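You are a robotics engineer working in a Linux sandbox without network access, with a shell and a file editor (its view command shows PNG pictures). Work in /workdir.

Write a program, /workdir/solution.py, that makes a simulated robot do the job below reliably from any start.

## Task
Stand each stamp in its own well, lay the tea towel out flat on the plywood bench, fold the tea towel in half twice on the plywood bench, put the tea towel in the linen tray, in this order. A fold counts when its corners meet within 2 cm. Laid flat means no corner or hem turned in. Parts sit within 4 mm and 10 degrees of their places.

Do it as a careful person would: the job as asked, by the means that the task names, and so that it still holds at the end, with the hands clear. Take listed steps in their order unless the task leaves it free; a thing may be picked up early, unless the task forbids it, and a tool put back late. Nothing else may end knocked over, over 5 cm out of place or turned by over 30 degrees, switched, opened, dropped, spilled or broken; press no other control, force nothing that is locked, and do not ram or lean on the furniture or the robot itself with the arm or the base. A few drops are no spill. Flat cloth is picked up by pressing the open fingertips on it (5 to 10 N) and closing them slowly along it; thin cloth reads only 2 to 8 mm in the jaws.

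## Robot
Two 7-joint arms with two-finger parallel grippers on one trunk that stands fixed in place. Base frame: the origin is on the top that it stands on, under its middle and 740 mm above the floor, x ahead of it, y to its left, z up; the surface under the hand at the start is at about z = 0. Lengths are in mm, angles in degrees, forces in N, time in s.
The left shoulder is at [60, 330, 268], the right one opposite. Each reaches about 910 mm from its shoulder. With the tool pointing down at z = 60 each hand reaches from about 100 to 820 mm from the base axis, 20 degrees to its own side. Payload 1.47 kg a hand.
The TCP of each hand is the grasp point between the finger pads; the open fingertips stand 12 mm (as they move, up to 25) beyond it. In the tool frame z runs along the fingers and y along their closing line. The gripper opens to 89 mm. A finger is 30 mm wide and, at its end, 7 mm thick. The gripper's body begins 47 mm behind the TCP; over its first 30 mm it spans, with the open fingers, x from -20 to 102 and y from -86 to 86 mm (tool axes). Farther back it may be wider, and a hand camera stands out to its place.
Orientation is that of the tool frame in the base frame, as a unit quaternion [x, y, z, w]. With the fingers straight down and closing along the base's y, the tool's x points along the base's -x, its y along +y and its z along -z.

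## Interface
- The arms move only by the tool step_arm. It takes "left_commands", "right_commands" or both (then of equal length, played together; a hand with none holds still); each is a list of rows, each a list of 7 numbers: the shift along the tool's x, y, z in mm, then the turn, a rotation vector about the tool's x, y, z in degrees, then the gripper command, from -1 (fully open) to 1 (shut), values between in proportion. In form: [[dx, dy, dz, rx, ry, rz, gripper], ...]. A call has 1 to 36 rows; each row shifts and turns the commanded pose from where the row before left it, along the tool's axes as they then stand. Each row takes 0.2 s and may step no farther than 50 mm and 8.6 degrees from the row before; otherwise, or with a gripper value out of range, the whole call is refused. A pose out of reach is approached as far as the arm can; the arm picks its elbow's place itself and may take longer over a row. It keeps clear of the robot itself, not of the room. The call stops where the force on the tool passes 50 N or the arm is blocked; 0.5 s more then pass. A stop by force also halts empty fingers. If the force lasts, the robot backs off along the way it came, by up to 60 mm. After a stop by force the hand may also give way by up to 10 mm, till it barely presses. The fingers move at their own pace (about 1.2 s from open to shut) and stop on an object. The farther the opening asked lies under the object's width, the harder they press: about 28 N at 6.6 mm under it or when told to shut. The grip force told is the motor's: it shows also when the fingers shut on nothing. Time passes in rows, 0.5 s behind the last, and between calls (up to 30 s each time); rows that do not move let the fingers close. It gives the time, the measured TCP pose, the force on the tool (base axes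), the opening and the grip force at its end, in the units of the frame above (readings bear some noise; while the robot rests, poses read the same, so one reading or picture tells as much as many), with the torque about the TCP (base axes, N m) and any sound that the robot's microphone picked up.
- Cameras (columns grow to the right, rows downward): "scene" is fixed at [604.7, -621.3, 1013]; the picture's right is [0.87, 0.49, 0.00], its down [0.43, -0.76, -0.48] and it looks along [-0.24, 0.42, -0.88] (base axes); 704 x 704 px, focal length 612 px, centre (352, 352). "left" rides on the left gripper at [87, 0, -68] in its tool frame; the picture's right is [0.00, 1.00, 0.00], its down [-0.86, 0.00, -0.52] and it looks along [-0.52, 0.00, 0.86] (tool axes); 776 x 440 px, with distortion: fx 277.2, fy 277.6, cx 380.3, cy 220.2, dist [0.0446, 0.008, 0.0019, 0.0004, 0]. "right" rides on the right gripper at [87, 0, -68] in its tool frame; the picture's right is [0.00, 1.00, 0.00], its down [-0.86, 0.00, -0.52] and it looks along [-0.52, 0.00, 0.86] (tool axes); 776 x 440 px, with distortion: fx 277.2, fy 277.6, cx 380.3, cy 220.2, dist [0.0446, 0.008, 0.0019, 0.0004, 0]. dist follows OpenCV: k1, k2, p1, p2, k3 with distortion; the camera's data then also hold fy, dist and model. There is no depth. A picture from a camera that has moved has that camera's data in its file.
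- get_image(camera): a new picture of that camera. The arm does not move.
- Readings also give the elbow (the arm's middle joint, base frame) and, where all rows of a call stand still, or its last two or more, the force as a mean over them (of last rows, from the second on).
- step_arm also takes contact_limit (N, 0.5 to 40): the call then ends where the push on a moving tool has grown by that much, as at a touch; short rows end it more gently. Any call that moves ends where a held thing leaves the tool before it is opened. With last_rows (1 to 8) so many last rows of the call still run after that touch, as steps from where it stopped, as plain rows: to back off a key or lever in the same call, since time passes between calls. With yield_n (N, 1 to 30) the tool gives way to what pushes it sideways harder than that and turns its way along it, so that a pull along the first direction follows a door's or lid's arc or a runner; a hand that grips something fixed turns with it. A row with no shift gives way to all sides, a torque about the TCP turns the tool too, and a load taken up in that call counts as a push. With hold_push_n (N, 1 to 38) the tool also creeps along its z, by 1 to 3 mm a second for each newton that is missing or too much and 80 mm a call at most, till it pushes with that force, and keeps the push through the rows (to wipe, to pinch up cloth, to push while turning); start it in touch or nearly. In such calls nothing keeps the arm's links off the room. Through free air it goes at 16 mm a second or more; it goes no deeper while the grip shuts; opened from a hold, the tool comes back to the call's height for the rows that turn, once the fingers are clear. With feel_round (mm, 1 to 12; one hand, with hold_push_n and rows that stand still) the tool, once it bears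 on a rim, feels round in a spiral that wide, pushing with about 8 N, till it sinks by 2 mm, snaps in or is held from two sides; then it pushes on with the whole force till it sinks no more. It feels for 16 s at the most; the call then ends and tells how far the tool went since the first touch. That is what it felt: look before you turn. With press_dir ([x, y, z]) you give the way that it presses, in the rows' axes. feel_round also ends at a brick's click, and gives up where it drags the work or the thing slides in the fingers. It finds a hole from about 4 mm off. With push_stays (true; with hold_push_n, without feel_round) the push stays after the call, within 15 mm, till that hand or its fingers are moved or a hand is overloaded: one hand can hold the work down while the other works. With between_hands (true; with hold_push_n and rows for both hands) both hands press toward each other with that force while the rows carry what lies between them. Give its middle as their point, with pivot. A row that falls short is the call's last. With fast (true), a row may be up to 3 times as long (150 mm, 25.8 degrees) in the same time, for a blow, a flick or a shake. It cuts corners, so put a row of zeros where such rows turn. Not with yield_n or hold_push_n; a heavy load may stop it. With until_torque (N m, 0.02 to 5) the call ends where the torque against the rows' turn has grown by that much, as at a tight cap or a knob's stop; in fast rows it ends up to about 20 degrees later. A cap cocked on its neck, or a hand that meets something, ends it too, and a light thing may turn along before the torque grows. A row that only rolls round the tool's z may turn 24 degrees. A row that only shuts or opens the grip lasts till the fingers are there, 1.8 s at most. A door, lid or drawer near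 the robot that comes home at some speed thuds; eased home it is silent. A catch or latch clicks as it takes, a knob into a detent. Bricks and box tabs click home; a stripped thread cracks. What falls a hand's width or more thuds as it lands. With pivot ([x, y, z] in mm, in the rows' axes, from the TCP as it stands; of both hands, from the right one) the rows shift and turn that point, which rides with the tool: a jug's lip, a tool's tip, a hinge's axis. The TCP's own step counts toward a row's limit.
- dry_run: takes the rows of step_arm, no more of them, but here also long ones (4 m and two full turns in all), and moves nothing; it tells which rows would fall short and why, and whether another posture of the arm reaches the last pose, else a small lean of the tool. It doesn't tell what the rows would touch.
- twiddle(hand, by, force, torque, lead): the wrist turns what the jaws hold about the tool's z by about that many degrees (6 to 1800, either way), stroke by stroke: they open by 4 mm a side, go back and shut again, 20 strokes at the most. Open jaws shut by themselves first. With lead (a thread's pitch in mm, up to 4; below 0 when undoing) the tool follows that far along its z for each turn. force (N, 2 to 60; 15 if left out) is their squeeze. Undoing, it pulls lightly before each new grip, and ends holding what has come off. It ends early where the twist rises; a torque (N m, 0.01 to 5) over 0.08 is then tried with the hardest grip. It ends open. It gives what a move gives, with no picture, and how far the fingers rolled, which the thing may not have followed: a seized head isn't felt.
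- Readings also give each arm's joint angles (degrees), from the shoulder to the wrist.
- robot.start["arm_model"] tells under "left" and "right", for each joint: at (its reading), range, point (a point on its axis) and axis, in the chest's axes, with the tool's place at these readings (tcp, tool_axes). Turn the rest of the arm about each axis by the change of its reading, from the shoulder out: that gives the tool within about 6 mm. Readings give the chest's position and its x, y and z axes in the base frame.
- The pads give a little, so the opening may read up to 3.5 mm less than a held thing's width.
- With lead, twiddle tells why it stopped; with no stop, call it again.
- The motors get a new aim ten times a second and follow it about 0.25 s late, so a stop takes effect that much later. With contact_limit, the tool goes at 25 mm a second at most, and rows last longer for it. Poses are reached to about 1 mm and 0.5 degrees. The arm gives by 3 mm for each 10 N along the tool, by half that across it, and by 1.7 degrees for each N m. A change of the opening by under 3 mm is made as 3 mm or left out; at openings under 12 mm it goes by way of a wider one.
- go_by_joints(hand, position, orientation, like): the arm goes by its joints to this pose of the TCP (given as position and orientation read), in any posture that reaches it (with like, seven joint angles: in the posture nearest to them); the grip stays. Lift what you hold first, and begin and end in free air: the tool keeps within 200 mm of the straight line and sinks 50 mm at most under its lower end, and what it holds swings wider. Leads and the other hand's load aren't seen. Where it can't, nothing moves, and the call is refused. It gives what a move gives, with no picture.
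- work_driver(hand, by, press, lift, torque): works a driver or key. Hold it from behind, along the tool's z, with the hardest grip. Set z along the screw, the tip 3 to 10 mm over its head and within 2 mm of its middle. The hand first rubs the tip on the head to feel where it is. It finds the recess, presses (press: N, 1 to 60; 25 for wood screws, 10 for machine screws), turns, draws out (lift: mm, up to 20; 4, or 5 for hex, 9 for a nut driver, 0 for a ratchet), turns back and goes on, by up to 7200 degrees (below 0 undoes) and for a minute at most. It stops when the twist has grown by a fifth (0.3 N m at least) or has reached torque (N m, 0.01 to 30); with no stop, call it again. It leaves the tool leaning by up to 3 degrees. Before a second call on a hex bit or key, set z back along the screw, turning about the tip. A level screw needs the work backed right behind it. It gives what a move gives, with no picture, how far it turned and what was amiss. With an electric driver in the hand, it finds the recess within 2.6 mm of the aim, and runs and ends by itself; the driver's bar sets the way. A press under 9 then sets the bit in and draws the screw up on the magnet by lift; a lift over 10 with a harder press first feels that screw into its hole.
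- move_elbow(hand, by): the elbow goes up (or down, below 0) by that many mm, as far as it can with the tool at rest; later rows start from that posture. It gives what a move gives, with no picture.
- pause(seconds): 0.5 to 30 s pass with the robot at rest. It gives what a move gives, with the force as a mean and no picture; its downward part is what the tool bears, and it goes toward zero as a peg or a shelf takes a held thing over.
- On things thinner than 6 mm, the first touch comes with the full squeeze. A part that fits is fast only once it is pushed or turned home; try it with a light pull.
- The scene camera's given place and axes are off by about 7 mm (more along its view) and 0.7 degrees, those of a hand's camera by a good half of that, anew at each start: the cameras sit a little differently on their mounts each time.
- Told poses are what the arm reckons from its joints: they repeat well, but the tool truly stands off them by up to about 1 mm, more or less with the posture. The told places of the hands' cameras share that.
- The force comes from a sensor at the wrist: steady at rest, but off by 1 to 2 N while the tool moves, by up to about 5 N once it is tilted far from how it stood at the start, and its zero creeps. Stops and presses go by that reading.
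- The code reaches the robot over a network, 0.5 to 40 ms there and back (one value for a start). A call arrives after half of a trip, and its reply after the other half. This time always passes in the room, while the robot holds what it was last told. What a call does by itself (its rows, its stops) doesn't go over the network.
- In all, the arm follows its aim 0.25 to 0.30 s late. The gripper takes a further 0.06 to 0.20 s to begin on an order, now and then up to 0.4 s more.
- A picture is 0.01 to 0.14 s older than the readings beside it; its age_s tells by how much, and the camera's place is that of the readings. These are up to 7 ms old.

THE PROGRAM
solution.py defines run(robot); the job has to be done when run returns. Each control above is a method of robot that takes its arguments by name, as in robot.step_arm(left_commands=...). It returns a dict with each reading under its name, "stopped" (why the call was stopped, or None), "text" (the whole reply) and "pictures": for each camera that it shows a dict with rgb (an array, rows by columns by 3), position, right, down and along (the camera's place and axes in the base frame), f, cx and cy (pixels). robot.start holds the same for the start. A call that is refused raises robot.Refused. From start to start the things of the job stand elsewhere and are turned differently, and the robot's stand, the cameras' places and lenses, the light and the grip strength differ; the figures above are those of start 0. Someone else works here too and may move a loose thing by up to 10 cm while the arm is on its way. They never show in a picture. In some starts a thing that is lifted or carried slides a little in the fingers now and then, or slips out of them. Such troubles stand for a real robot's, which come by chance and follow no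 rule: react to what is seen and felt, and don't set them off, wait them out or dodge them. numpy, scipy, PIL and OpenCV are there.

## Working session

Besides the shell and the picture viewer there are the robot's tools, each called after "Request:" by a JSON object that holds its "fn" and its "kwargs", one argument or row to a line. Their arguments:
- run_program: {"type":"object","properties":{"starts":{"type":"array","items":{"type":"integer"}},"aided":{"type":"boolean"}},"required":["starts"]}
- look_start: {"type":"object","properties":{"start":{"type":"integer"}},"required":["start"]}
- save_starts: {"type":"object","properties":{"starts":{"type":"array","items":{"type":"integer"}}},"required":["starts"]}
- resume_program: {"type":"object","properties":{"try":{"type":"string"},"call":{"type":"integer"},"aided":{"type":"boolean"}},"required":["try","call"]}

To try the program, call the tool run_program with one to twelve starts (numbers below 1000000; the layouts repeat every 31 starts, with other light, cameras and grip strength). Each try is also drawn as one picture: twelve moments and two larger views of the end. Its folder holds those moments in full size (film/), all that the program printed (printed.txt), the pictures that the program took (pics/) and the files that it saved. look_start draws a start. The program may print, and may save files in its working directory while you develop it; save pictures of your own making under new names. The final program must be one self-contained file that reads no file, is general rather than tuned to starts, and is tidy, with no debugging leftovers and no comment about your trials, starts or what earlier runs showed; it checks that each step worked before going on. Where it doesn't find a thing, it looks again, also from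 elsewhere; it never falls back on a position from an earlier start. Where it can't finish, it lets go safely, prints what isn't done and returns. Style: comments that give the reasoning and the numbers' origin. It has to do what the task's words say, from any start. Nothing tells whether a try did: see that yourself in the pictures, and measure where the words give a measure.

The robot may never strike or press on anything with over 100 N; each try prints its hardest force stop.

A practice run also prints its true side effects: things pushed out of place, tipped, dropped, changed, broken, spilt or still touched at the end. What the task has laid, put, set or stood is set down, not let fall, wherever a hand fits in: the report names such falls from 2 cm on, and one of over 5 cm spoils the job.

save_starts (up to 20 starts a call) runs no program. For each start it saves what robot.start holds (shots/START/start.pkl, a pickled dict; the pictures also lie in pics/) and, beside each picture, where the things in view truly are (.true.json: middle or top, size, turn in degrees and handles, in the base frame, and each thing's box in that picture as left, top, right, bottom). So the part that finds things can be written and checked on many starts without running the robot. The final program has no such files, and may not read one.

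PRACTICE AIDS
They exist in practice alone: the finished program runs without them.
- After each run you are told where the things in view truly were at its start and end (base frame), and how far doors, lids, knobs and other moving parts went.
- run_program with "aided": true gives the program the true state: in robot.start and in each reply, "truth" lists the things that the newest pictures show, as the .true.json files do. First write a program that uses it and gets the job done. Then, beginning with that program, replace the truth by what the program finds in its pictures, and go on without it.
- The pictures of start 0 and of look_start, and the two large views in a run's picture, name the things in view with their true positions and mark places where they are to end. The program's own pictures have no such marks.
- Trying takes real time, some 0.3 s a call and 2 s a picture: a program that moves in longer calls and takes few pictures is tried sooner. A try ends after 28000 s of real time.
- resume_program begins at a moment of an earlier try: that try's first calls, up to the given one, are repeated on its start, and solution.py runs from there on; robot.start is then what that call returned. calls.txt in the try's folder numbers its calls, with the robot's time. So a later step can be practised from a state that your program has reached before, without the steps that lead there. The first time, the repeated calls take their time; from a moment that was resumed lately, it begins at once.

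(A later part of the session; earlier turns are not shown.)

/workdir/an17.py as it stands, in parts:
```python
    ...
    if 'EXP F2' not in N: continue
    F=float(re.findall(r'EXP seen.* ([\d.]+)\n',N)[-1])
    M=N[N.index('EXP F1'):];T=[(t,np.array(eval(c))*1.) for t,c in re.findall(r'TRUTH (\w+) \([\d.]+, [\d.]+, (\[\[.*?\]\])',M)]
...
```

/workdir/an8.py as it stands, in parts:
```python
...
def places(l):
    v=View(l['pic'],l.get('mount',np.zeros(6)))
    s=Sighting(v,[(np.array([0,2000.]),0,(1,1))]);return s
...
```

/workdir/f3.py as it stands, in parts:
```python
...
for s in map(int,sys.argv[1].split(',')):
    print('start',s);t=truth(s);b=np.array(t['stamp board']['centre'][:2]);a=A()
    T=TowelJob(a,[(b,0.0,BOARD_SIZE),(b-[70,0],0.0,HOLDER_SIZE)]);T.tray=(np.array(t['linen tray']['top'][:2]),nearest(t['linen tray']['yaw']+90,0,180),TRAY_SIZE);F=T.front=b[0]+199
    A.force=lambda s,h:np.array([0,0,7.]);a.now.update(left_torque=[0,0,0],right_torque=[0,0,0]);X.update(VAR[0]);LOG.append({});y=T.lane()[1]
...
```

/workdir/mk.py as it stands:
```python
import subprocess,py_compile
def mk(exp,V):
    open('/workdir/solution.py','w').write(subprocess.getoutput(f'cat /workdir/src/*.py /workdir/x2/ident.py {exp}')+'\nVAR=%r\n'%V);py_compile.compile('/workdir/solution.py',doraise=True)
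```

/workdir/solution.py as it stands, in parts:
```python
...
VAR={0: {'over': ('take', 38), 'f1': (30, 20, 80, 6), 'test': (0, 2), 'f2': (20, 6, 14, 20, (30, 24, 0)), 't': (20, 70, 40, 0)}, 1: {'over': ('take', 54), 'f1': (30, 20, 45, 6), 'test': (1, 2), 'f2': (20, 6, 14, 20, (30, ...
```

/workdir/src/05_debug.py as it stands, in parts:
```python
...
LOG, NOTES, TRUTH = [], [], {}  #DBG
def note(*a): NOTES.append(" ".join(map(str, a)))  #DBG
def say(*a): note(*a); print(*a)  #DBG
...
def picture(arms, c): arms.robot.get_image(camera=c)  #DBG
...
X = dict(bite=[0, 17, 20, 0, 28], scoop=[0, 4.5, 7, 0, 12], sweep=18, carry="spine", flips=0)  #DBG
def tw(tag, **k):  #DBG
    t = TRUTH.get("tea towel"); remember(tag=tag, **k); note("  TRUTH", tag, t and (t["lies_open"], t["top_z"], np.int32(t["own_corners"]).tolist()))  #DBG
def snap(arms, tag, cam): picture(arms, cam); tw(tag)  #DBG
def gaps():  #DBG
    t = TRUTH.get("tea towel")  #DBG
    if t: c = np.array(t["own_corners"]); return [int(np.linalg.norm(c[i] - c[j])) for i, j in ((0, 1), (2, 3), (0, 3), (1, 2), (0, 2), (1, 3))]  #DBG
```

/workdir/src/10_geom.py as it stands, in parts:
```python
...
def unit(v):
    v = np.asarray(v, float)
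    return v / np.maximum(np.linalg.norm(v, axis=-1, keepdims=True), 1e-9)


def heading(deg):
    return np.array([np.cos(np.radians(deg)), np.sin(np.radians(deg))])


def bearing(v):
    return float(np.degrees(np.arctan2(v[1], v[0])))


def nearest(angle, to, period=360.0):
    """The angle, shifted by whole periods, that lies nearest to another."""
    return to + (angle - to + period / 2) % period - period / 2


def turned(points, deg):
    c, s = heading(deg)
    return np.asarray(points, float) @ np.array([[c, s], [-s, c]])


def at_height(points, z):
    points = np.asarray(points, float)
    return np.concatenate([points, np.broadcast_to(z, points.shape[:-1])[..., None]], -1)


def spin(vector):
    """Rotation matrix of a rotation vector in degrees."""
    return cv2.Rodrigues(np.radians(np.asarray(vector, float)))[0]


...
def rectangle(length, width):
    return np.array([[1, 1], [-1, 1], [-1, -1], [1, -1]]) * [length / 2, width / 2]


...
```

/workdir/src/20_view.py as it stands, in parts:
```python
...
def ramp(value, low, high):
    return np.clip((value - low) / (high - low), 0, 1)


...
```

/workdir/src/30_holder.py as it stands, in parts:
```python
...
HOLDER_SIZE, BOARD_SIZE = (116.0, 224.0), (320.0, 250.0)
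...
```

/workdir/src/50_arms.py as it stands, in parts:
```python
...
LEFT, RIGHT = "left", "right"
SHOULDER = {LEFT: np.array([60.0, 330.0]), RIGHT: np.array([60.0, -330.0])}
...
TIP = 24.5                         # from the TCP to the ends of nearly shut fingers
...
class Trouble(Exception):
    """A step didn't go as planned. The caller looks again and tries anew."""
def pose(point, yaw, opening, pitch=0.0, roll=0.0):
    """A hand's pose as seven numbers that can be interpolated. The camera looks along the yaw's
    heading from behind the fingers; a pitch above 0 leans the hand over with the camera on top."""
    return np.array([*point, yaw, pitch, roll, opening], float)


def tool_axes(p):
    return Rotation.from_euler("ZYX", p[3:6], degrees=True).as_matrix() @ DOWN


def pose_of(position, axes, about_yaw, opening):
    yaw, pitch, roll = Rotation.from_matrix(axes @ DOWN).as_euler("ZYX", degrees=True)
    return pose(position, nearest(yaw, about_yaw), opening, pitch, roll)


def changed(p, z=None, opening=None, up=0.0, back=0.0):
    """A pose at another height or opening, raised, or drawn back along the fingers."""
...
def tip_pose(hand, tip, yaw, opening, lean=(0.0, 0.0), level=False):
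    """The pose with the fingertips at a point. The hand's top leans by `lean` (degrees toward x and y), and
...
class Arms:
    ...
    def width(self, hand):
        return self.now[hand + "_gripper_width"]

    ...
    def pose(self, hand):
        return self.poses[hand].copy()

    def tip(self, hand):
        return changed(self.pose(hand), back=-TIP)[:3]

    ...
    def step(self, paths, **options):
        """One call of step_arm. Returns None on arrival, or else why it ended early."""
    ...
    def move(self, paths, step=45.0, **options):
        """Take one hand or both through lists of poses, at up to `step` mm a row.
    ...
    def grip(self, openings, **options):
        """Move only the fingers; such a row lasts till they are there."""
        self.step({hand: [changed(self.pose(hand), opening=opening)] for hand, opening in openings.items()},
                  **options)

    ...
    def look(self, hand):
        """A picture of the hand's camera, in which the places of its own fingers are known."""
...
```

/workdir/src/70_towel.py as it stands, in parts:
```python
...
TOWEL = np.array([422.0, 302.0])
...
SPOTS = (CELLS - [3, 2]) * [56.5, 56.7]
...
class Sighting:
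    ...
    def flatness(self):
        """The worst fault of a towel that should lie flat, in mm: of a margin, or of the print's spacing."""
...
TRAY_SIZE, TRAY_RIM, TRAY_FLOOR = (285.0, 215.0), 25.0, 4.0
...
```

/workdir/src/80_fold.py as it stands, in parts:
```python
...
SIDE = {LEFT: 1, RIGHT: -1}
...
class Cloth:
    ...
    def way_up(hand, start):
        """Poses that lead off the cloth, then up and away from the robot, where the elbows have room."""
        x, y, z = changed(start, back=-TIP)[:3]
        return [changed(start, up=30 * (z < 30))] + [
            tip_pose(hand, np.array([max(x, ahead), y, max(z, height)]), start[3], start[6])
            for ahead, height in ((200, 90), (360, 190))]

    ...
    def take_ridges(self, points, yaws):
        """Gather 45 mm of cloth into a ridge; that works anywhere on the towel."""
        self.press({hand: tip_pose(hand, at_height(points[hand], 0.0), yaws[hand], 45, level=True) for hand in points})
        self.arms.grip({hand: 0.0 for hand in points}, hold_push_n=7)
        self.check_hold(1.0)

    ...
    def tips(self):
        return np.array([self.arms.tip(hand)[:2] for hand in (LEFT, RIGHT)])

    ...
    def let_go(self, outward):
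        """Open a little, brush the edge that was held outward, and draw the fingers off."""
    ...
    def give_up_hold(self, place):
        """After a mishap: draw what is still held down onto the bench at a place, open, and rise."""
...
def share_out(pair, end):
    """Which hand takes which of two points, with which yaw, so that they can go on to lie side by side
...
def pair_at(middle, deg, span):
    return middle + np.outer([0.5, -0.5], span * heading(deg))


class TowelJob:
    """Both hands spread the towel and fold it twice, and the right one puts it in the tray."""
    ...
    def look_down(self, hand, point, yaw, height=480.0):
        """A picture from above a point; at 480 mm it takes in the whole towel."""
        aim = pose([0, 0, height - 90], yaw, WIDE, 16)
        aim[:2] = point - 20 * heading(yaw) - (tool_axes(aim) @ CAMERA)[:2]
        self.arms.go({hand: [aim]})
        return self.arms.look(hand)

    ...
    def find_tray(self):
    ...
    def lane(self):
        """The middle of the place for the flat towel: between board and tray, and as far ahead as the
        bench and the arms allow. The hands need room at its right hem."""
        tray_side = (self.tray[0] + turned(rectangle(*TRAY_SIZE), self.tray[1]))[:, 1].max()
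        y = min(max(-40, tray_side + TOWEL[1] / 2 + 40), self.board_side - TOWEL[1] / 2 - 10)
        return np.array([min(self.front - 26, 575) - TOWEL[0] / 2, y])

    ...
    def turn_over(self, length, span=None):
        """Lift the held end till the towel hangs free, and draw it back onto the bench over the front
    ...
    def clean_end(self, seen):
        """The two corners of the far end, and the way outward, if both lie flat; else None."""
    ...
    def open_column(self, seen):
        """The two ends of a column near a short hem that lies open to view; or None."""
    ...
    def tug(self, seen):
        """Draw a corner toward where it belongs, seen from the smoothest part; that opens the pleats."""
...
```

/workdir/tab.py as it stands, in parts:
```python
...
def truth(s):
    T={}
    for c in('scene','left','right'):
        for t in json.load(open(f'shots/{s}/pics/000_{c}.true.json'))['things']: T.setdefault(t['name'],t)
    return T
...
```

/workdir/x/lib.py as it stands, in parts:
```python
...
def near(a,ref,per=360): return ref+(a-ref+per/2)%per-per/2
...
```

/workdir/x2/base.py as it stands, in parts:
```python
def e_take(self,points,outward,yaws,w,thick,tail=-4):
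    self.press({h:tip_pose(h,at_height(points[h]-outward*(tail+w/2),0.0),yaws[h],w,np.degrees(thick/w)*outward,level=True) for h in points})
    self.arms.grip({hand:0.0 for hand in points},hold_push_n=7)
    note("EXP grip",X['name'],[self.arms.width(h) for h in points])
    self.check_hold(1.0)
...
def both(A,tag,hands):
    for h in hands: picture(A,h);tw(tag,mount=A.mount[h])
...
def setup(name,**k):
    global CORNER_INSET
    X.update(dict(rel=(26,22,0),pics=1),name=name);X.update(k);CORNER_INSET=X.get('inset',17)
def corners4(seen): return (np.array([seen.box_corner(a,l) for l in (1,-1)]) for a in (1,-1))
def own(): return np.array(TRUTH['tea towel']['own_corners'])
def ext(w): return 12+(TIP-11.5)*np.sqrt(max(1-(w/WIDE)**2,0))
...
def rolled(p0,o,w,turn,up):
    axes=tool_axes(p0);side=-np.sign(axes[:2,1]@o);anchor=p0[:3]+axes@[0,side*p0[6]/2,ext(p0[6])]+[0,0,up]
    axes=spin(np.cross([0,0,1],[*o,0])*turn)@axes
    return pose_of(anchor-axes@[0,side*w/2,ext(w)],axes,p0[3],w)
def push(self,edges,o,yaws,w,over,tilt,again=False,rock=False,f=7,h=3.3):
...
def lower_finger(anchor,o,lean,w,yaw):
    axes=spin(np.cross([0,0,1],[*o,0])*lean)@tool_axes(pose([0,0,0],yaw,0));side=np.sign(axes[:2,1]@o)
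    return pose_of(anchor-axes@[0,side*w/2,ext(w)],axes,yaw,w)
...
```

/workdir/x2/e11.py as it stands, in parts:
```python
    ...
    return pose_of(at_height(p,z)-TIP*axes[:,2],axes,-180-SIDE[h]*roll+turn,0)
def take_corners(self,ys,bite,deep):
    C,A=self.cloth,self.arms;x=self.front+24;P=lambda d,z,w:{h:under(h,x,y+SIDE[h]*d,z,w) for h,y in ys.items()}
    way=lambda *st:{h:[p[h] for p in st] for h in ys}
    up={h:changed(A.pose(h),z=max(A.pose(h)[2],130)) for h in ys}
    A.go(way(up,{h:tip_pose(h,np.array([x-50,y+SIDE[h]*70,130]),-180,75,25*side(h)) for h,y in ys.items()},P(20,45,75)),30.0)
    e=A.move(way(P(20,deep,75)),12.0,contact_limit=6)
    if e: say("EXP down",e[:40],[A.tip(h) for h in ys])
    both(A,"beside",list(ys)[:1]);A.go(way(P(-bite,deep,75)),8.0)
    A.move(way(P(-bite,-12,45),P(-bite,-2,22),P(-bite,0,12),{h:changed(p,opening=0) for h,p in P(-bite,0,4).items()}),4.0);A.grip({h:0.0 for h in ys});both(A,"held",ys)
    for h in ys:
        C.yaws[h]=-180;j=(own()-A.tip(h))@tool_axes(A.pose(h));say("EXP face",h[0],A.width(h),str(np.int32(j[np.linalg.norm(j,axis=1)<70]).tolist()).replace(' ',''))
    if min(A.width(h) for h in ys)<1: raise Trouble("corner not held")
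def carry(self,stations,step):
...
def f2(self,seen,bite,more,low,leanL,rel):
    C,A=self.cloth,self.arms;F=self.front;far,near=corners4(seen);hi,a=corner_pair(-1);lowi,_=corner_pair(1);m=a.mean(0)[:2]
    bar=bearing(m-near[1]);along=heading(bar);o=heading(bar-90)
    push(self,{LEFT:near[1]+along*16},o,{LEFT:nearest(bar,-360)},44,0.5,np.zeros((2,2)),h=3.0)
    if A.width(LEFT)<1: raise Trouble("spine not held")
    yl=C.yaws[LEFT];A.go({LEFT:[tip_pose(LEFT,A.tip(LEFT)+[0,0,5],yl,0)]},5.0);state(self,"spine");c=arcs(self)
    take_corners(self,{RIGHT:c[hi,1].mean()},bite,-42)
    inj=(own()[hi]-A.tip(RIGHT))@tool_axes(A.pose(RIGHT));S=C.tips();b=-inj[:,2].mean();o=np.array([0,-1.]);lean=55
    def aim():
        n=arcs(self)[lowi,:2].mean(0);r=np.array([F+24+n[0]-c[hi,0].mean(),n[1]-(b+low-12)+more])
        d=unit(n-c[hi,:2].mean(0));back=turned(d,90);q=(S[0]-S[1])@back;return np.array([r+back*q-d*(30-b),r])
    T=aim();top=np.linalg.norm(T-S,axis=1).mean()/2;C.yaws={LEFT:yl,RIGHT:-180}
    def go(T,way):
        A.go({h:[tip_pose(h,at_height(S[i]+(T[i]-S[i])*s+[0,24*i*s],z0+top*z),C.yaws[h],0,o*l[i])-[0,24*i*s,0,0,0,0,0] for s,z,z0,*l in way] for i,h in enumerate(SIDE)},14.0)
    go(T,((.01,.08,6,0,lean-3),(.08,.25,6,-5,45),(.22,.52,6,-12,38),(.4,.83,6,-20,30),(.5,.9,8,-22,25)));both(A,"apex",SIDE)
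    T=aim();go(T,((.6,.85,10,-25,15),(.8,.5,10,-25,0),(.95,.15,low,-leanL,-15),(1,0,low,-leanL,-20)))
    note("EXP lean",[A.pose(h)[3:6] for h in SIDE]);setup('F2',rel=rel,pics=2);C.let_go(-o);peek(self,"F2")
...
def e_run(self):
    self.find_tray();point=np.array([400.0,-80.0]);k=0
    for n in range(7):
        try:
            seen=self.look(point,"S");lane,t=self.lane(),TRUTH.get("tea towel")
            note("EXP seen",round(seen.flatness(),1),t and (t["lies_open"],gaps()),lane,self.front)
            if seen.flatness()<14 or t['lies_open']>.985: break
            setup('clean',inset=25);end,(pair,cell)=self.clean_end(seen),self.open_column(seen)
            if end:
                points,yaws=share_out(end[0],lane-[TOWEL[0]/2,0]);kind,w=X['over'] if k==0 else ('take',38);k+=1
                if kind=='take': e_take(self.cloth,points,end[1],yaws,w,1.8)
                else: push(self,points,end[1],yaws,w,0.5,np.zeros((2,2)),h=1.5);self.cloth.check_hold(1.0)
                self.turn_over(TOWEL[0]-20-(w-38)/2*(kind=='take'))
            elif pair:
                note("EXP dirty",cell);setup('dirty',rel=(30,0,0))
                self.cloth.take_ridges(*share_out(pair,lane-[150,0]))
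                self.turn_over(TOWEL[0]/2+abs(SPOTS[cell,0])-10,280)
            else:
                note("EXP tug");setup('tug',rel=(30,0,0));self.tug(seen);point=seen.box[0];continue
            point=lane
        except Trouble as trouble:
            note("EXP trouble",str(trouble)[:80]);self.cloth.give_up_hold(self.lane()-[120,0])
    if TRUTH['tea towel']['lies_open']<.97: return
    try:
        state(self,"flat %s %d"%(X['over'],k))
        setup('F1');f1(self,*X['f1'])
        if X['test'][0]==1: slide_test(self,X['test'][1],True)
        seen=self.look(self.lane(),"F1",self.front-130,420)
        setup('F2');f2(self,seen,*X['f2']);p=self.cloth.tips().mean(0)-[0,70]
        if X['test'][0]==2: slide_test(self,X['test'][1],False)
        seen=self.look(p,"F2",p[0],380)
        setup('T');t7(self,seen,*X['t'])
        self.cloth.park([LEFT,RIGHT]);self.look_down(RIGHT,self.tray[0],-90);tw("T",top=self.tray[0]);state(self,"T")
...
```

```bash
cd /workdir && cat > x2/e12.py <<'E'
def e_lane(self):
    tray_side=(self.tray[0]+turned(rectangle(*TRAY_SIZE),self.tray[1]))[:,1].max()
    return np.array([min(self.front-20,635)-213,min(max(-50,tray_side+TOWEL[1]/2+55),self.board_side-TOWEL[1]/2-20)])
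TowelJob.lane=e_lane
def e_column(self,seen):
    shown,options=seen.shares.reshape(7,5)>0.5,[]
    for column,inner in ((0,1),(6,5),(1,2),(5,4)):
        ends=seen.places[[5*column,5*column+4]]
        if shown[[column,inner]][:,[0,4]].all() and np.linalg.norm(ends[0]-ends[1])>175 and ends[:,1].max()<self.board_side-15:
            o=unit(ends[0]-ends[1]);options.append((shown[[column,inner]].sum()+ends[:,0].mean()/100+X['col1']*(column in (1,5)),[ends[0]+8*o,ends[1]-8*o],5*column))
    return max(options,key=lambda option:option[0],default=[None]*3)[1:]
TowelJob.open_column=e_column
def arcs(self,c=None):
    c=(own() if c is None else c).astype(float);d=c[:,0]-self.front
    c[:,0]=np.where((d>-3)&(c[:,2]<0),np.hypot(d,c[:,2]-1),d);return c
def I(a): return str(np.int32(np.round(a)).tolist()).replace(' ','')
def state(self,tag):
    c=arcs(self)
    if 'order' in X: c=c[X['order']];say("EXP",tag,I(c[0]),I(c[1]-c[0]),I(c[2]-c[3]),I(c[3]-c[0]),max(gaps()) if max(gaps())<150 else '')
    else: say("EXP",tag,I(c[np.lexsort((-c[:,1],c[:,0]<-150))]),TRUTH['tea towel']['lies_open'])
def peek(self,tag):
    picture(self.arms,"scene");tw(tag);state(self,tag)
def slide(self,points,by,w=50,f=4,turn=0,yaws=None):
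    C,A=self.cloth,self.arms;grips={h:tip_pose(h,at_height(p,4.0),yaws[h] if yaws else -180,w,level=True) for h,p in points.items()}
    if all(np.abs(A.pose(h)-g)[:6].max()<130 for h,g in grips.items()) and len(grips)>1: A.go({h:[changed(g,up=60),changed(g,up=25)] for h,g in grips.items()})
    else:
        C.park([h for h in SIDE if h not in grips or len(grips)>1]);A.go({h:C.way_up(h,g)[::-1] for h,g in grips.items()})
    A.move({h:[changed(g,up=2)] for h,g in grips.items()},6.0,contact_limit=f);A.step({h:[A.pose(h)]*4 for h in grips},hold_push_n=f)
    n=min(33,int(max(np.linalg.norm(b) for b in by.values())/6)+1);paths={}
    for h,g in grips.items():
        d=tip_pose(h,at_height(points[h]+by[h],4.0),g[3]+turn,w,level=True)-g;paths[h]=[A.pose(h)+d*k for k in [*np.linspace(0,1,n+1)[1:],1,1]]
    A.step(paths,hold_push_n=f);A.move({h:[changed(A.pose(h),up=30)] for h in grips},10.0)
def side(h): return np.array([0.,SIDE[h]])
def under(h,x,y,z,w,lean=55): return lower_finger(np.array([x,y,z]),side(h),lean,w,-180)
def held(h,p,z,lean=55,roll=0,fwd=0,turn=0):
    axes=spin([0,0,turn])@spin([0,fwd,0])@spin(np.cross([0,0,1],[*side(h),0])*lean)@tool_axes(pose([0,0,0],-180-SIDE[h]*roll,0))
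    return pose_of(at_height(p,z)-TIP*axes[:,2],axes,-180-SIDE[h]*roll+turn,0)
def take_corners(self,ys,bite=20,deep=-42):
    C,A=self.cloth,self.arms;x=self.front+24;P=lambda d,z,w:{h:under(h,x,y+SIDE[h]*d,z,w) for h,y in ys.items()}
    way=lambda *st:{h:[p[h] for p in st] for h in ys}
    up={h:changed(A.pose(h),z=max(A.pose(h)[2],130)) for h in ys}
    A.go(way(up,{h:tip_pose(h,np.array([x-50,y+SIDE[h]*70,130]),-180,75,25*side(h)) for h,y in ys.items()},P(20,45,75)),30.0)
    e=A.move(way(P(20,deep,75)),12.0,contact_limit=6)
    if e: say("EXP down",e[:40],[A.tip(h) for h in ys])
    both(A,"beside",list(ys)[:1]);A.go(way(P(-bite,deep,75)),8.0)
    A.move(way(P(-bite,-12,45),P(-bite,-2,22),P(-bite,0,12),{h:changed(p,opening=0) for h,p in P(-bite,0,4).items()}),4.0);A.grip({h:0.0 for h in ys});both(A,"held",list(ys)[-1:])
    for h in ys:
        C.yaws[h]=-180;j=(own()-A.tip(h))@tool_axes(A.pose(h));note("EXP face",h[0],A.width(h),I(j[np.linalg.norm(j,axis=1)<70]))
    if min(A.width(h) for h in ys)<1: raise Trouble("corner not held")
def carry(self,stations,step):
    rows=np.array([[*np.ravel(s[0]),*s[1:],0,0,0][:9] for s in stations],float)
    rows=np.vstack([rows[:1]]+[a+(b-a)*np.linspace(0,1,int(np.abs(b-a)[5:].sum()/20)+2)[1:,None] for a,b in zip(rows,rows[1:])])
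    self.arms.go({h:[held(h,r[2*i:2*i+2],*r[4:]) for r in rows] for i,h in enumerate(SIDE)},step)
def drop_corners(self,w=16,turn=0,rise=0,fwd=0):
    A=self.arms;both(A,"laid",SIDE);o={h:turned(side(h),turn) for h in SIDE}
    A.step({h:[rolled(changed(A.pose(h),opening=3),-o[h],k,0,0) for k in (w,)*4] for h in SIDE})
    A.move({h:[A.pose(h)+[*o[h]*34+[fwd,0],34*rise,0,0,0,0]] for h in SIDE},6.0)
    A.move({h:[changed(A.pose(h),up=70)] for h in SIDE},20.0);self.cloth.yaws={}
def slide_out(self,c,over=28):
    o=turned(unit(c[0]-c[1]),-90);v=turned(o,90);T=pair_at([self.front+over,self.lane()[1]],90,np.linalg.norm(c[0]-c[1]));turn=-bearing(o)
    pts={h:c[i]-50*o-SIDE[h]*45*v for i,h in enumerate(SIDE)}
    slide(self,pts,{h:T[i]-[50,SIDE[h]*45]-pts[h] for i,h in enumerate(SIDE)},turn=turn,yaws={h:-180-turn for h in SIDE})
    picture(self.arms,"scene");tw("out");a=arcs(self);a=a[np.argsort(-a[:,0])[:2]];a=a[np.argsort(-a[:,1])];say("EXP out",I(a-at_height(T-[self.front,0],0.)))
    return dict(zip(SIDE,T[:,1]))
def hang(self,roll=80):
    C,A=self.cloth,self.arms;F=self.front;S=C.tips();span=S[0,1]-S[1,1]-4;m=S[:,1].mean();at=lambda b:pair_at([F-b,m],90,span);L=418
    carry(self,[(S,20,55,0,0),(at(0),90,55,roll*.5,-5),(at(30),220,60,roll,-10),(at(20),340,60,roll,-20),(at(0),L+14,60,roll,-30),(at(-28),L+14,60,roll,-35)],30.0)
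    both(A,"hang",["left"]);return at,[(at(-28),L+14,60,roll,-35),(at(-28),L-75,60,roll,-30),(at(70),L-110,60,roll,-10),(at(180),255,55,roll,5)]
def face_over(self,z,roll,over):
    A=self.arms;at,st=hang(self);b=418-.5*z-over
    carry(self,st+[(at(b-48),170,50,100,25),(at(b),z,48,roll,32)],20.0);both(A,"low",[LEFT])
    A.step({h:[changed(A.pose(h),opening=30)]*4 for h in SIDE})
    A.go({h:[changed(A.pose(h),back=35),changed(A.pose(h),back=35,up=70)+[60,0,0,0,0,0,0],held(h,at(200)[i]+side(h)*30,200,30,40,0)+[0,0,0,0,0,0,50]] for i,h in enumerate(SIDE)},20.0);self.cloth.yaws={}
    peek(self,"over");c=arcs(self);n=c[np.argsort(c[:,0])[:2]];n=n[np.argsort(-n[:,1])];f=c[np.argsort(-c[:,0])[:2]];f=f[np.argsort(-f[:,1])]
    if f[:,0].max()>-10: slide(self,{h:np.array([self.front+n[i,0]+90,n[i,1]-SIDE[h]*45]) for i,h in enumerate(SIDE)},{h:np.array([-18-f[:,0].max(),0]) for h in SIDE})
def f1(self,c0,kappa,lean,low,w,more):
    C,A=self.cloth,self.arms;F=self.front;c=own().astype(float);far=np.argsort(-c[:,0])[:2];far=far[np.argsort(-c[far,1])];near=np.argsort(c[:,0])[:2];near=near[np.argsort(-c[near,1])]
    d=(c[far[0]]+c[near[0]]-c[far[1]]-c[near[1]])[:2]/2@unit((c[far]-c[near]).mean(0)[:2])
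    take_corners(self,slide_out(self,c[far,:2]));a=arcs(self)[far,0]-24;at,st=hang(self);span=np.linalg.norm(np.subtract(*at(0)));b=290
    carry(self,st+[(at(b),170,50,80,25)],20.0);both(A,"back",SIDE);X['order']=[near[0],far[0],far[1],near[1]]
    n=arcs(self)[near];note("EXP back",I(n));b+=n[:,0].mean()+6
    if b>293: carry(self,[(at(b),170,50,80,25)],10.0);both(A,"back2",[LEFT])
    fold=205-arcs(self)[near,0].mean();carry(self,[(at(fold+40),188,55,80,8),(at(fold),196,55,80,0)],15.0);both(A,"apex",SIDE)
    n=arcs(self)[near];k=np.array([-1,1])*d/2*kappa;T=np.array([[F+n[i,0]-a[i]+more+k[i]*.5,n[:,1].mean()+SIDE[h]*(span+3)/2] for i,h in enumerate(SIDE)])
    S=C.tips();D=(T-S)[:,0].mean();kk=np.outer(k*.5,[1,0])
    carry(self,[(S+(T-S)*(1-r/D)+(T-S)*[0,.5]*r/D*(r<160)+kk*(r>10),z,l,ro) for r,z,l,ro in ((150,150+c0,55,80),(100,100+c0,52,65),(45,45+c0,lean,30),(12,12+c0*.7,lean,8),(0,low,lean,0))],14.0)
    drop_corners(self,w);picture(A,"scene");tw("F1");say("EXP d",I(d),"a",I(a),"low",I(n),"moved",I((arcs(self)[near]-n)[:,:2]));state(self,"F1")
def shift_packet(self,i,over,y=0):
    c=arcs(self);F=self.front;m=c[i].mean(0);wide=np.ptp(c[:,1])>150
    p=np.array([F+c[:,0].mean()-70,c[:,1].mean()-(0 if wide else 72)]);slide(self,{LEFT:p},{LEFT:np.array([over-m[0],y])},80)
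def f2(self,bite,more,low,leanL,rel,first):
    C,A=self.cloth,self.arms;F=self.front;O=X['order'];hi,lowi=O[2:],O[:2]
    if arcs(self)[:,0].max()>-4: shift_packet(self,O,-16)
    seen=self.look(self.lane(),"F1",self.front-130,420);state(self,"F1b");far,near=corners4(seen);c=arcs(self)
    shift_packet(self,hi,30);peek(self,"out");near=near+(arcs(self)-c)[:,:2].mean(0);c=arcs(self);m=own()[hi].mean(0)[:2]
    bar=bearing(m-near[1]);along=heading(bar);o=heading(bar-90)
    def spine():
        park=C.park;C.park=lambda hands:park([h for h in hands if h not in C.yaws])
        try: push(self,{LEFT:near[1]+along*16},o,{LEFT:nearest(bar,-360)},44,0.5,np.zeros((2,2)),h=3.0)
        finally: del C.park
        if A.width(LEFT)<1: raise Trouble("spine not held")
        A.go({LEFT:[tip_pose(LEFT,A.tip(LEFT)+[0,0,5],C.yaws[LEFT],0)]},5.0);return C.yaws[LEFT]
    if first=='L': yl=spine();c=arcs(self)
    else: C.park([LEFT])
    take_corners(self,{RIGHT:c[hi,1].mean()},bite,-42)
    inj=(own()[hi]-A.tip(RIGHT))@tool_axes(A.pose(RIGHT))
    if first=='R': yl=spine()
    state(self,"held");S=C.tips();b=-inj[:,2].mean();o=np.array([0,-1.]);lean=55
    def aim():
        n=arcs(self)[lowi,:2].mean(0);r=np.array([F+24+n[0]-c[hi,0].mean(),n[1]-(b+low-12)+more])
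        d=unit(n-c[hi,:2].mean(0));back=turned(d,90);q=(S[0]-S[1])@back;return np.array([r+back*q-d*(30-b),r])
    T=aim();top=np.linalg.norm(T-S,axis=1).mean()/2;C.yaws={LEFT:yl,RIGHT:-180}
    def go(T,way):
        A.go({h:[tip_pose(h,at_height(S[i]+(T[i]-S[i])*s+[0,24*i*s],z0+top*z),C.yaws[h],0,o*l[i])-[0,24*i*s,0,0,0,0,0] for s,z,z0,*l in way] for i,h in enumerate(SIDE)},14.0)
    go(T,((.01,.08,6,0,lean-3),(.08,.25,6,-5,45),(.22,.52,6,-12,38),(.4,.83,6,-20,30),(.5,.9,8,-22,25)));both(A,"apex",SIDE)
    T=aim();go(T,((.6,.85,10,-25,15),(.8,.5,10,-25,0),(.95,.15,low,-leanL,-15),(1,0,low,-leanL,-20)))
    setup('F2',rel=rel,pics=2);C.let_go(-o);peek(self,"F2")
def t7(self,bite,roll,lean):
    C,A=self.cloth,self.arms;F=self.front;O=X['order'];shift_packet(self,O,-18);p=own().mean(0)[:2]-[100,75]
    seen=self.look(p,"F2",p[0],380);state(self,"F2b");far,near=corners4(seen);c=arcs(self);shift_packet(self,O,30);picture(A,"scene");tw("out");far=far+(arcs(self)-c)[:,:2].mean(0);c=arcs(self)
    C.park(list(SIDE));take_corners(self,{LEFT:np.median(c[:,1]),RIGHT:far[1,1]},bite,-42);S=C.tips();span=S[0,1]-S[1,1]-2;L=208-(c[:,0].mean()-24);top=L+TRAY_RIM+18
    carry(self,[(S,20,55,0),(S-[25,0],70,55,roll*.4),(S-[85,0],150,55,roll*.8),(S-[130,0],top,55,roll)],20.0)
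    mid,yaw,_=self.tray;u=heading(yaw);mid=mid+turned([0,8],yaw);at=lambda s:pair_at(mid+u*s,yaw+90,span);end=L-112;far=ramp(np.linalg.norm(at(end)[0]-SHOULDER[LEFT]),780,900)
    fw=lambda s:25*ramp(mid[0]+s,330,200);s0=-118
    carry(self,[(at(s0),top,50,roll,fw(s0),yaw)],25.0)
    carry(self,[(at(s0+6),L+12,50,roll,fw(s0),yaw),(at(-85),L-12,50,roll,fw(-85),yaw),(at(end-130),L*.66,50,roll,fw(end-130),yaw),(at(end-60),70,45,roll*.5,-15*far,yaw),(at(end-12),32,lean,0,-22*far,yaw)],14.0)
    e=A.move({h:[held(h,at(end)[i],15,lean,0,-22*far,yaw)] for i,h in enumerate(SIDE)},5.0,contact_limit=4)
    drop_corners(self,12,yaw,1/np.tan(np.radians(lean)))
def e_run(self):
    self.find_tray();point=np.array([400.0,-80.0]);k=0
    for n in range(7):
        try:
            seen=self.look(point,"S");lane,t=self.lane(),TRUTH.get("tea towel")
            note("EXP seen",round(seen.flatness(),1),t and (t["lies_open"],gaps()),lane,self.front)
            if seen.flatness()<14 or t['lies_open']>.985: break
            kind,*par=X['over'];setup('clean',inset=par[0] if kind=='take' else 0);end,(pair,cell)=self.clean_end(seen),self.open_column(seen)
            if end and kind=='take':
                points,yaws=share_out(end[0],lane-[TOWEL[0]/2,0]);k+=1;e_take(self.cloth,points,end[1],yaws,38,1.8);self.turn_over(TOWEL[0]-20)
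            elif end:
                k+=1;take_corners(self,slide_out(self,np.array(sorted(end[0],key=lambda p:-p[1]))));face_over(self,*par)
            elif pair:
                say("EXP dirty",cell//5);setup('dirty',rel=(30,0,0))
                self.cloth.take_ridges(*share_out(pair,lane-[150,0]))
                self.turn_over(TOWEL[0]/2+abs(SPOTS[cell,0])-10,268)
            else:
                say("EXP tug");setup('tug',rel=(30,0,0));self.tug(seen);point=seen.box[0];continue
            point=lane
        except Trouble as trouble:
            say("EXP trouble",str(trouble)[:80]);snap(self.arms,"trouble","scene");self.cloth.give_up_hold(self.lane()-[120,0])
    if TRUTH['tea towel']['lies_open']<.97: return
    try:
        state(self,"flat %s %d"%(X['over'],k))
        setup('F1');f1(self,*X['f1'])
        setup('F2');f2(self,*X['f2'])
        setup('T');t7(self,*X['t'])
        self.cloth.park([LEFT,RIGHT]);self.look_down(RIGHT,self.tray[0],-90);tw("T",top=self.tray[0]);state(self,"T")
    except Trouble as trouble:
        say("EXP trouble",X['name'],str(trouble)[:80]);snap(self.arms,"trouble","scene");self.cloth.give_up_hold(self.lane())
TowelJob.run=e_run
E
cat > m12.py <<'E'
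from mk import mk
L=[0,1,5,18,22,26,30,31,32,36,49,57];V={}
for i,s in enumerate(L):
    V[s]=dict(col1=4,over=[('face',80,135,20),('face',65,150,20),('take',70)][i%3],f1=([22,14][i//6],[0.0,0.6,1.0][i//2%3],45,9,[24,16][i%2],3),f2=(20,9,14,20,(30,24,0),'RL'[i%2]),t=(20,60,40))
mk('x2/base.py x2/e12.py',V);print(L)
E
python m12.py; cat > f4.py <<'E'
from fake import *
G['say']=lambda *a:None
for s in map(int,sys.argv[1].split(',')):
    print('start',s);t=truth(s);b=np.array(t['stamp board']['centre'][:2]);a=A()
    T=TowelJob(a,[(b,0.0,BOARD_SIZE),(b-[70,0],0.0,HOLDER_SIZE)]);T.tray=(np.array(t['linen tray']['top'][:2]),nearest(t['linen tray']['yaw']+90,0,180),TRAY_SIZE);F=T.front=b[0]+199
    A.force=lambda s,h:np.array([0,0,7.]);a.now.update(left_torque=[0,0,0],right_torque=[0,0,0]);X.update(VAR[0]);X.pop('order',0);LOG.append({});y=T.lane()[1];T.look=lambda *a:T.cloth.park(list(SIDE))
    def put(c): TRUTH['tea towel']=dict(own_corners=c,lies_open=1,top_z=1)
    flat=lambda o:put([[F+o,y+151,1],[F+o-422,y+151,1],[F+o-422,y-151,1],[F+o,y-151,1]])
    flat(-25)
    def tw_(tag,**k):
        if tag=='out' and X['name'] in('F1','clean'): flat(28)
        if tag=='over': flat(20)
        if tag=='back': put([[F+5,y+151,1],[F+5,y+151,1],[F+5,y-151,1],[F+5,y-151,1]])
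        if tag=='out' and X['name']=='F2': put([[F+30,y+151,1],[F+30,y+151,1],[F+30,y-151,1],[F+30,y-151,1]])
    G['tw']=tw_;G['setup']('clean');G['take_corners'](T,G['slide_out'](T,np.array([[F-25,y+151],[F-30,y-151]])));G['face_over'](T,65,150,20);T.cloth.park(list(SIDE));flat(-18)
    G['setup']('F1');G['f1'](T,*X['f1'])
    G['corners4']=lambda s:(np.array([[F,y+151],[F,y-151]]),np.array([[F-205,y+151],[F-205,y-151]]))
    G['setup']('F2');G['f2'](T,*X['f2']);put([[F+30,y+151,1]]*4);G['corners4']=lambda s:(np.array([[F,y+151],[F,y]]),None)
    G['setup']('T');G['t7'](T,*X['t']);G['setup']('park');T.cloth.park(list(SIDE))
E
python f4.py 0,1,18,6 2>&1 | cut -c1-330
```

```text
[0, 1, 5, 18, 22, 26, 30, 31, 32, 36, 49, 57]
start 0
start 1
start 18
   BAD park {'left': ([390, -106, 218, -192, 0, 0], [4, 1], [48, 58, 23, 27, 160, -94, -133], [227, 111, 381])}
start 6
Traceback (most recent call last):
  File "/workdir/f4.py", line 5, in <module>
    T=TowelJob(a,[(b,0.0,BOARD_SIZE),(b-[70,0],0.0,HOLDER_SIZE)]);T.tray=(np.array(t['linen tray']['top'][:2]),nearest(t['linen tray']['yaw']+90,0,180),TRAY_SIZE);F=T.front=b[0]+199
                                                                                   ~~~~~~~~~~~~~~~^^^^^^^
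KeyError: 'top'
```

Request:
{"fn": "run_program", "kwargs": {
  "starts": [0,1,5,18,22,26,30,31,32,36,49,57],
  "aided": true
}}

```text
start 0: the program ran to its end; ended at 460 s after 213 calls; force stops 0; side effects: none; picture: runs/027_start0/film.png
truly, at the start (base frame, mm): round stamp middle [555.0, 492.0, 13.0], turned -3.0 degrees; square stamp middle [431.0, 268.0, 35.0], turned 16.0 degrees; triangle stamp middle [526.0, 335.0, 35.0], turned 90.0 degrees; hexagon stamp middle [458.0, 161.0, 26.0], turned 83.0 degrees; oblong stamp middle [484.0, 322.0, 35.0], turned 167.0 degrees; oval stamp middle [491.0, 250.0, 35.0], turned -142.0 degrees; diamond stamp middle [548.0, 260.0, 35.0], turned 2.0 degrees; pentagon stamp middle [474.0, 449.0, 26.0], turned -82.0 degrees; tea towel middle [419.0, -66.0, 10.0], its own corners [[573.0, -75.0, 1.0], [534.0, 15.0, 29.0], [273.0, -16.0, 1.0], [298.0, -122.0, 1.0]], 41% lying open; plywood bench top [186.0, -40.0, 0.0], turned 90.0 degrees; linen tray top [386.0, -426.0, 4.0], turned 111.0 degrees; stamp board middle [406.0, 305.0, 5.0], turned 90.0 degrees; stamp holder middle [336.0, 305.0, 18.0], turned 90.0 degrees
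truly, at the end (base frame, mm): round stamp middle [555.0, 492.0, 13.0], turned -3.0 degrees; square stamp middle [431.0, 268.0, 35.0], turned 16.0 degrees; triangle stamp middle [526.0, 335.0, 35.0], turned 90.0 degrees; hexagon stamp middle [458.0, 161.0, 26.0], turned 83.0 degrees; oblong stamp middle [484.0, 322.0, 35.0], turned 167.0 degrees; oval stamp middle [491.0, 250.0, 35.0], turned -142.0 degrees; diamond stamp middle [548.0, 260.0, 35.0], turned 2.0 degrees; pentagon stamp middle [474.0, 449.0, 26.0], turned -82.0 degrees; tea towel middle [487.0, -450.0, 39.0], its own corners [[560.0, -421.0, 26.0], [461.0, -449.0, 36.0], [545.0, -468.0, 20.0], [529.0, -517.0, 54.0]], 11% lying open; plywood bench top [186.0, -40.0, 0.0], turned 90.0 degrees; linen tray top [388.0, -426.0, 4.0], turned 111.0 degrees; stamp holder middle [336.0, 305.0, 18.0], turned 90.0 degrees; stamp board middle [406.0, 305.0, 5.0], turned 90.0 degrees; linen tray middle [388.0, -426.0, 13.0], turned 111.0 degrees
truly, parts that move: brown carton left bottom flap turns from 90 (shut) to 0 (open) degrees: 0 at the start, 0 to 0 on the way, 0 at the end; brown carton back bottom flap turns from 90 (shut) to 0 (open) degrees: 0 at the start, 0 to 0 on the way, 0 at the end; brown carton right bottom flap turns from 90 (shut) to 0 (open) degrees: -0 at the start, -0 to -0 on the way, -0 at the end; brown carton front bottom flap turns from 90 (shut) to 0 (open) degrees: 0 at the start, 0 to 0 on the way, 0 at the end; brown carton left wall turns from 90 (shut) to 0 (open) degrees: 2 at the start, 2 to 2 on the way, 2 at the end; brown carton back wall turns from 90 (shut) to 0 (open) degrees: 178 at the start, 178 to 178 on the way, 178 at the end
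EXP dirty 1
EXP dirty 5
EXP out [[-2,-3,-4],[4,1,-15]]
EXP over [[35,108,-29],[27,-203,-15],[-403,99,1],[-408,-213,5]] 0.97
EXP flat ('face', 80, 135, 20) 1 [[-15,115,1],[-18,-197,1],[-455,98,1],[-455,-214,5]] 1.0
EXP out [[-1,0,-13],[-1,1,-11]]
EXP d 14 a [3,1] low [[-11,86,1],[-6,-226,1]] moved [[-1,4],[19,4]]
EXP F1 [-12,90,1] [13,-5,0] [-8,-2,4] [25,-312,-2] 
EXP F1b [-13,89,1] [14,-6,0] [-8,-1,2] [24,-311,-1] 
EXP out [-7,87,1] [14,-5,-1] [-8,-1,7] [24,-311,-5] 
EXP held [-9,86,1] [15,-6,0] [-7,-1,3] [23,-307,16] 
EXP F2 [-9,86,1] [15,-6,0] [-80,-121,-4] [2,0,6] 147
EXP F2b [-10,87,1] [16,-6,-1] [-86,-110,-4] [9,-9,6] 146
EXP T [-74,-517,54] [16,49,-34] [-99,-28,10] [31,96,-28] 104

start 1: the program ran to its end; ended at 512 s after 236 calls; force stops 0; side effects: none; picture: runs/027_start1/film.png
truly, at the start (base frame, mm): round stamp middle [518.0, 496.0, 26.0], turned 115.0 degrees; square stamp middle [490.0, 279.0, 35.0], turned 107.0 degrees; triangle stamp middle [576.0, 385.0, 35.0], turned 90.0 degrees; hexagon stamp middle [581.0, 265.0, 35.0], turned 90.0 degrees; oblong stamp middle [505.0, 363.0, 35.0], turned 14.0 degrees; oval stamp middle [557.0, 205.0, 26.0], turned -67.0 degrees; diamond stamp middle [581.0, 325.0, 35.0], turned 90.0 degrees; pentagon stamp middle [483.0, 435.0, 35.0], turned -127.0 degrees; tea towel middle [384.0, 16.0, 12.0], its own corners [[527.0, 66.0, 1.0], [458.0, 139.0, 35.0], [224.0, 19.0, 1.0], [292.0, -79.0, 1.0]], 40% lying open; plywood bench top [236.0, 10.0, 0.0], turned 90.0 degrees; linen tray top [459.0, -359.0, 4.0], turned 115.0 degrees; stamp holder middle [386.0, 355.0, 18.0], turned 90.0 degrees; stamp board middle [456.0, 355.0, 5.0], turned 90.0 degrees
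truly, at the end (base frame, mm): round stamp middle [518.0, 496.0, 26.0], turned 115.0 degrees; square stamp middle [490.0, 279.0, 35.0], turned 107.0 degrees; triangle stamp middle [576.0, 385.0, 35.0], turned 90.0 degrees; hexagon stamp middle [581.0, 265.0, 35.0], turned 90.0 degrees; oblong stamp middle [505.0, 363.0, 35.0], turned 14.0 degrees; oval stamp middle [565.0, 212.0, 26.0], turned -99.0 degrees; diamond stamp middle [581.0, 325.0, 35.0], turned 90.0 degrees; pentagon stamp middle [483.0, 435.0, 35.0], turned -127.0 degrees; tea towel middle [471.0, -342.0, 16.0], its own corners [[548.0, -221.0, 5.0], [539.0, -234.0, 7.0], [553.0, -222.0, 27.0], [441.0, -423.0, 6.0]], 28% lying open; plywood bench top [236.0, 10.0, 0.0], turned 90.0 degrees; linen tray top [464.0, -360.0, 4.0], turned 115.0 degrees; stamp holder middle [386.0, 355.0, 18.0], turned 90.0 degrees; stamp board middle [456.0, 355.0, 5.0], turned 90.0 degrees; linen tray middle [464.0, -360.0, 13.0], turned 115.0 degrees
truly, parts that move: brown carton back bottom flap turns from 90 (shut) to 0 (open) degrees: 0 at the start, 0 to 0 on the way, 0 at the end; brown carton right bottom flap turns from 90 (shut) to 0 (open) degrees: -0 at the start, -0 to -0 on the way, -0 at the end; brown carton left bottom flap turns from 90 (shut) to 0 (open) degrees: 0 at the start, 0 to 0 on the way, 0 at the end; brown carton back wall turns from 90 (shut) to 0 (open) degrees: 178 at the start, 178 to 178 on the way, 178 at the end; brown carton left wall turns from 90 (shut) to 0 (open) degrees: 2 at the start, 2 to 2 on the way, 2 at the end; brown carton front bottom flap turns from 90 (shut) to 0 (open) degrees: 0 at the start, 0 to 0 on the way, 0 at the end
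EXP dirty 1
EXP out [[-3,-2,-11],[0,1,-13]]
EXP over [[22,160,0],[13,-148,0],[-336,132,15],[-369,-156,32]] 0.94
EXP out [[-1,-2,-11],[-1,1,-11]]
EXP over [[21,133,-7],[32,-173,-25],[-417,143,1],[-408,-170,1]] 0.98
EXP flat ('face', 65, 150, 20) 2 [[-27,137,1],[-13,-171,1],[-465,141,1],[-454,-171,1]] 1.0
EXP out [[1,0,-18],[0,0,-17]]
EXP d -14 a [3,4] low [[-10,165,3],[-15,-146,1]] moved [[12,34],[22,30]]
EXP F1 [2,199,3] [-9,-5,0] [8,4,1] [5,-315,-3] 
EXP F1b [-2,194,3] [-9,-4,0] [8,4,2] [1,-309,-2] 
EXP out [14,195,2] [-9,-4,1] [9,4,0] [-1,-314,-5] 
EXP held [14,192,2] [-9,-5,1] [14,8,13] [-12,-316,-2] 
EXP F2 [14,194,-2] [-8,-4,3] [152,164,-29] [-145,-153,26] 
EXP F2b [14,194,-2] [-8,-4,3] [152,163,-30] [-145,-152,26] 
EXP T [-109,-221,5] [-9,-13,2] [112,201,21] [-107,-202,1]

start 5: the program ran to its end; ended at 344 s after 143 calls; force stops 0; side effects: none; picture: runs/027_start5/film.png
truly, at the start (base frame, mm): round stamp middle [561.0, 356.0, 35.0], turned 11.0 degrees; square stamp middle [461.0, 275.0, 35.0], turned 90.0 degrees; triangle stamp middle [439.0, 337.0, 35.0], turned -145.0 degrees; hexagon stamp middle [531.0, 215.0, 35.0], turned 90.0 degrees; oblong stamp middle [443.0, 382.0, 35.0], turned -92.0 degrees; oval stamp middle [483.0, 209.0, 35.0], turned -147.0 degrees; diamond stamp middle [531.0, 275.0, 35.0], turned 90.0 degrees; pentagon stamp middle [413.0, 486.0, 11.0], turned 14.0 degrees; tea towel middle [413.0, -81.0, 12.0], its own corners [[562.0, -60.0, 1.0], [517.0, 16.0, 30.0], [260.0, -38.0, 1.0], [300.0, -143.0, 1.0]], 42% lying open; linen tray top [386.0, -414.0, 4.0], turned 78.0 degrees; stamp board middle [406.0, 305.0, 5.0], turned 90.0 degrees; stamp holder middle [336.0, 305.0, 18.0], turned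 90.0 degrees; linen tray middle [386.0, -414.0, 13.0], turned 78.0 degrees
truly, at the end (base frame, mm): round stamp middle [561.0, 356.0, 35.0], turned 11.0 degrees; square stamp middle [461.0, 275.0, 35.0], turned 90.0 degrees; triangle stamp middle [439.0, 337.0, 35.0], turned -145.0 degrees; hexagon stamp middle [531.0, 215.0, 35.0], turned 90.0 degrees; oblong stamp middle [443.0, 382.0, 35.0], turned -92.0 degrees; oval stamp middle [483.0, 209.0, 35.0], turned -147.0 degrees; diamond stamp middle [531.0, 275.0, 35.0], turned 90.0 degrees; pentagon stamp middle [413.0, 486.0, 11.0], turned 14.0 degrees; tea towel middle [394.0, -53.0, 2.0], its own corners [[353.0, 119.0, 9.0], [583.0, 94.0, 1.0], [580.0, -215.0, 1.0], [370.0, -183.0, 2.0]], 76% lying open; plywood bench top [186.0, -40.0, 0.0], turned 90.0 degrees; linen tray top [386.0, -414.0, 4.0], turned 78.0 degrees; stamp holder middle [336.0, 305.0, 18.0], turned 90.0 degrees; linen tray middle [386.0, -414.0, 13.0], turned 78.0 degrees; stamp board middle [406.0, 305.0, 5.0], turned 90.0 degrees
EXP tug
EXP dirty 1
EXP trouble no hold
EXP dirty 5
EXP dirty 1

start 18: the program ran to its end; ended at 314 s after 144 calls; force stops 0; side effects: none; picture: runs/027_start18/film.png
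truly, at the start (base frame, mm): round stamp middle [497.0, 478.0, 35.0], turned -24.0 degrees; square stamp middle [417.0, 257.0, 35.0], turned -81.0 degrees; triangle stamp middle [476.0, 385.0, 35.0], turned 90.0 degrees; hexagon stamp middle [497.0, 199.0, 26.0], turned 132.0 degrees; oblong stamp middle [406.0, 374.0, 35.0], turned 170.0 degrees; oval stamp middle [397.0, 210.0, 26.0], turned 91.0 degrees; diamond stamp middle [476.0, 287.0, 35.0], turned -119.0 degrees; pentagon stamp middle [409.0, 447.0, 35.0], turned 90.0 degrees; tea towel middle [305.0, -7.0, 13.0], its own corners [[455.0, -4.0, 1.0], [418.0, 79.0, 29.0], [155.0, 42.0, 1.0], [188.0, -67.0, 1.0]], 40% lying open; plywood bench top [136.0, 10.0, 0.0], turned 90.0 degrees; linen tray top [315.0, -377.0, 4.0], turned 101.0 degrees; stamp holder middle [286.0, 355.0, 18.0], turned 90.0 degrees; stamp board middle [356.0, 355.0, 5.0], turned 90.0 degrees
truly, at the end (base frame, mm): round stamp middle [497.0, 478.0, 35.0], turned -24.0 degrees; square stamp middle [417.0, 257.0, 35.0], turned -81.0 degrees; triangle stamp middle [476.0, 385.0, 35.0], turned 90.0 degrees; hexagon stamp middle [497.0, 199.0, 26.0], turned 132.0 degrees; oblong stamp middle [406.0, 374.0, 35.0], turned 170.0 degrees; oval stamp middle [397.0, 210.0, 26.0], turned 91.0 degrees; diamond stamp middle [476.0, 287.0, 35.0], turned -119.0 degrees; pentagon stamp middle [409.0, 447.0, 35.0], turned 90.0 degrees; tea towel middle [450.0, -31.0, 2.0], its own corners [[548.0, -199.0, 1.0], [532.0, -196.0, 1.0], [564.0, 114.0, 1.0], [563.0, 113.0, 3.0]], 50% lying open; plywood bench top [136.0, 10.0, 0.0], turned 90.0 degrees; linen tray top [315.0, -377.0, 4.0], turned 101.0 degrees; linen tray middle [315.0, -377.0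, 13.0], turned 101.0 degrees; brown carton left bottom flap middle [321.0, -105.0, -260.0], turned to 0.0 degrees (shut 90.0, open 0.0); brown carton front bottom flap middle [325.0, -75.0, -266.0], turned to 0.0 degrees (shut 90.0, open 0.0); crayon box middle [293.0, -278.0, -252.0], turned 92.0 degrees; brown carton back bottom flap middle [325.0, 75.0, -257.0], turned to 0.0 degrees (shut 90.0, open 0.0)
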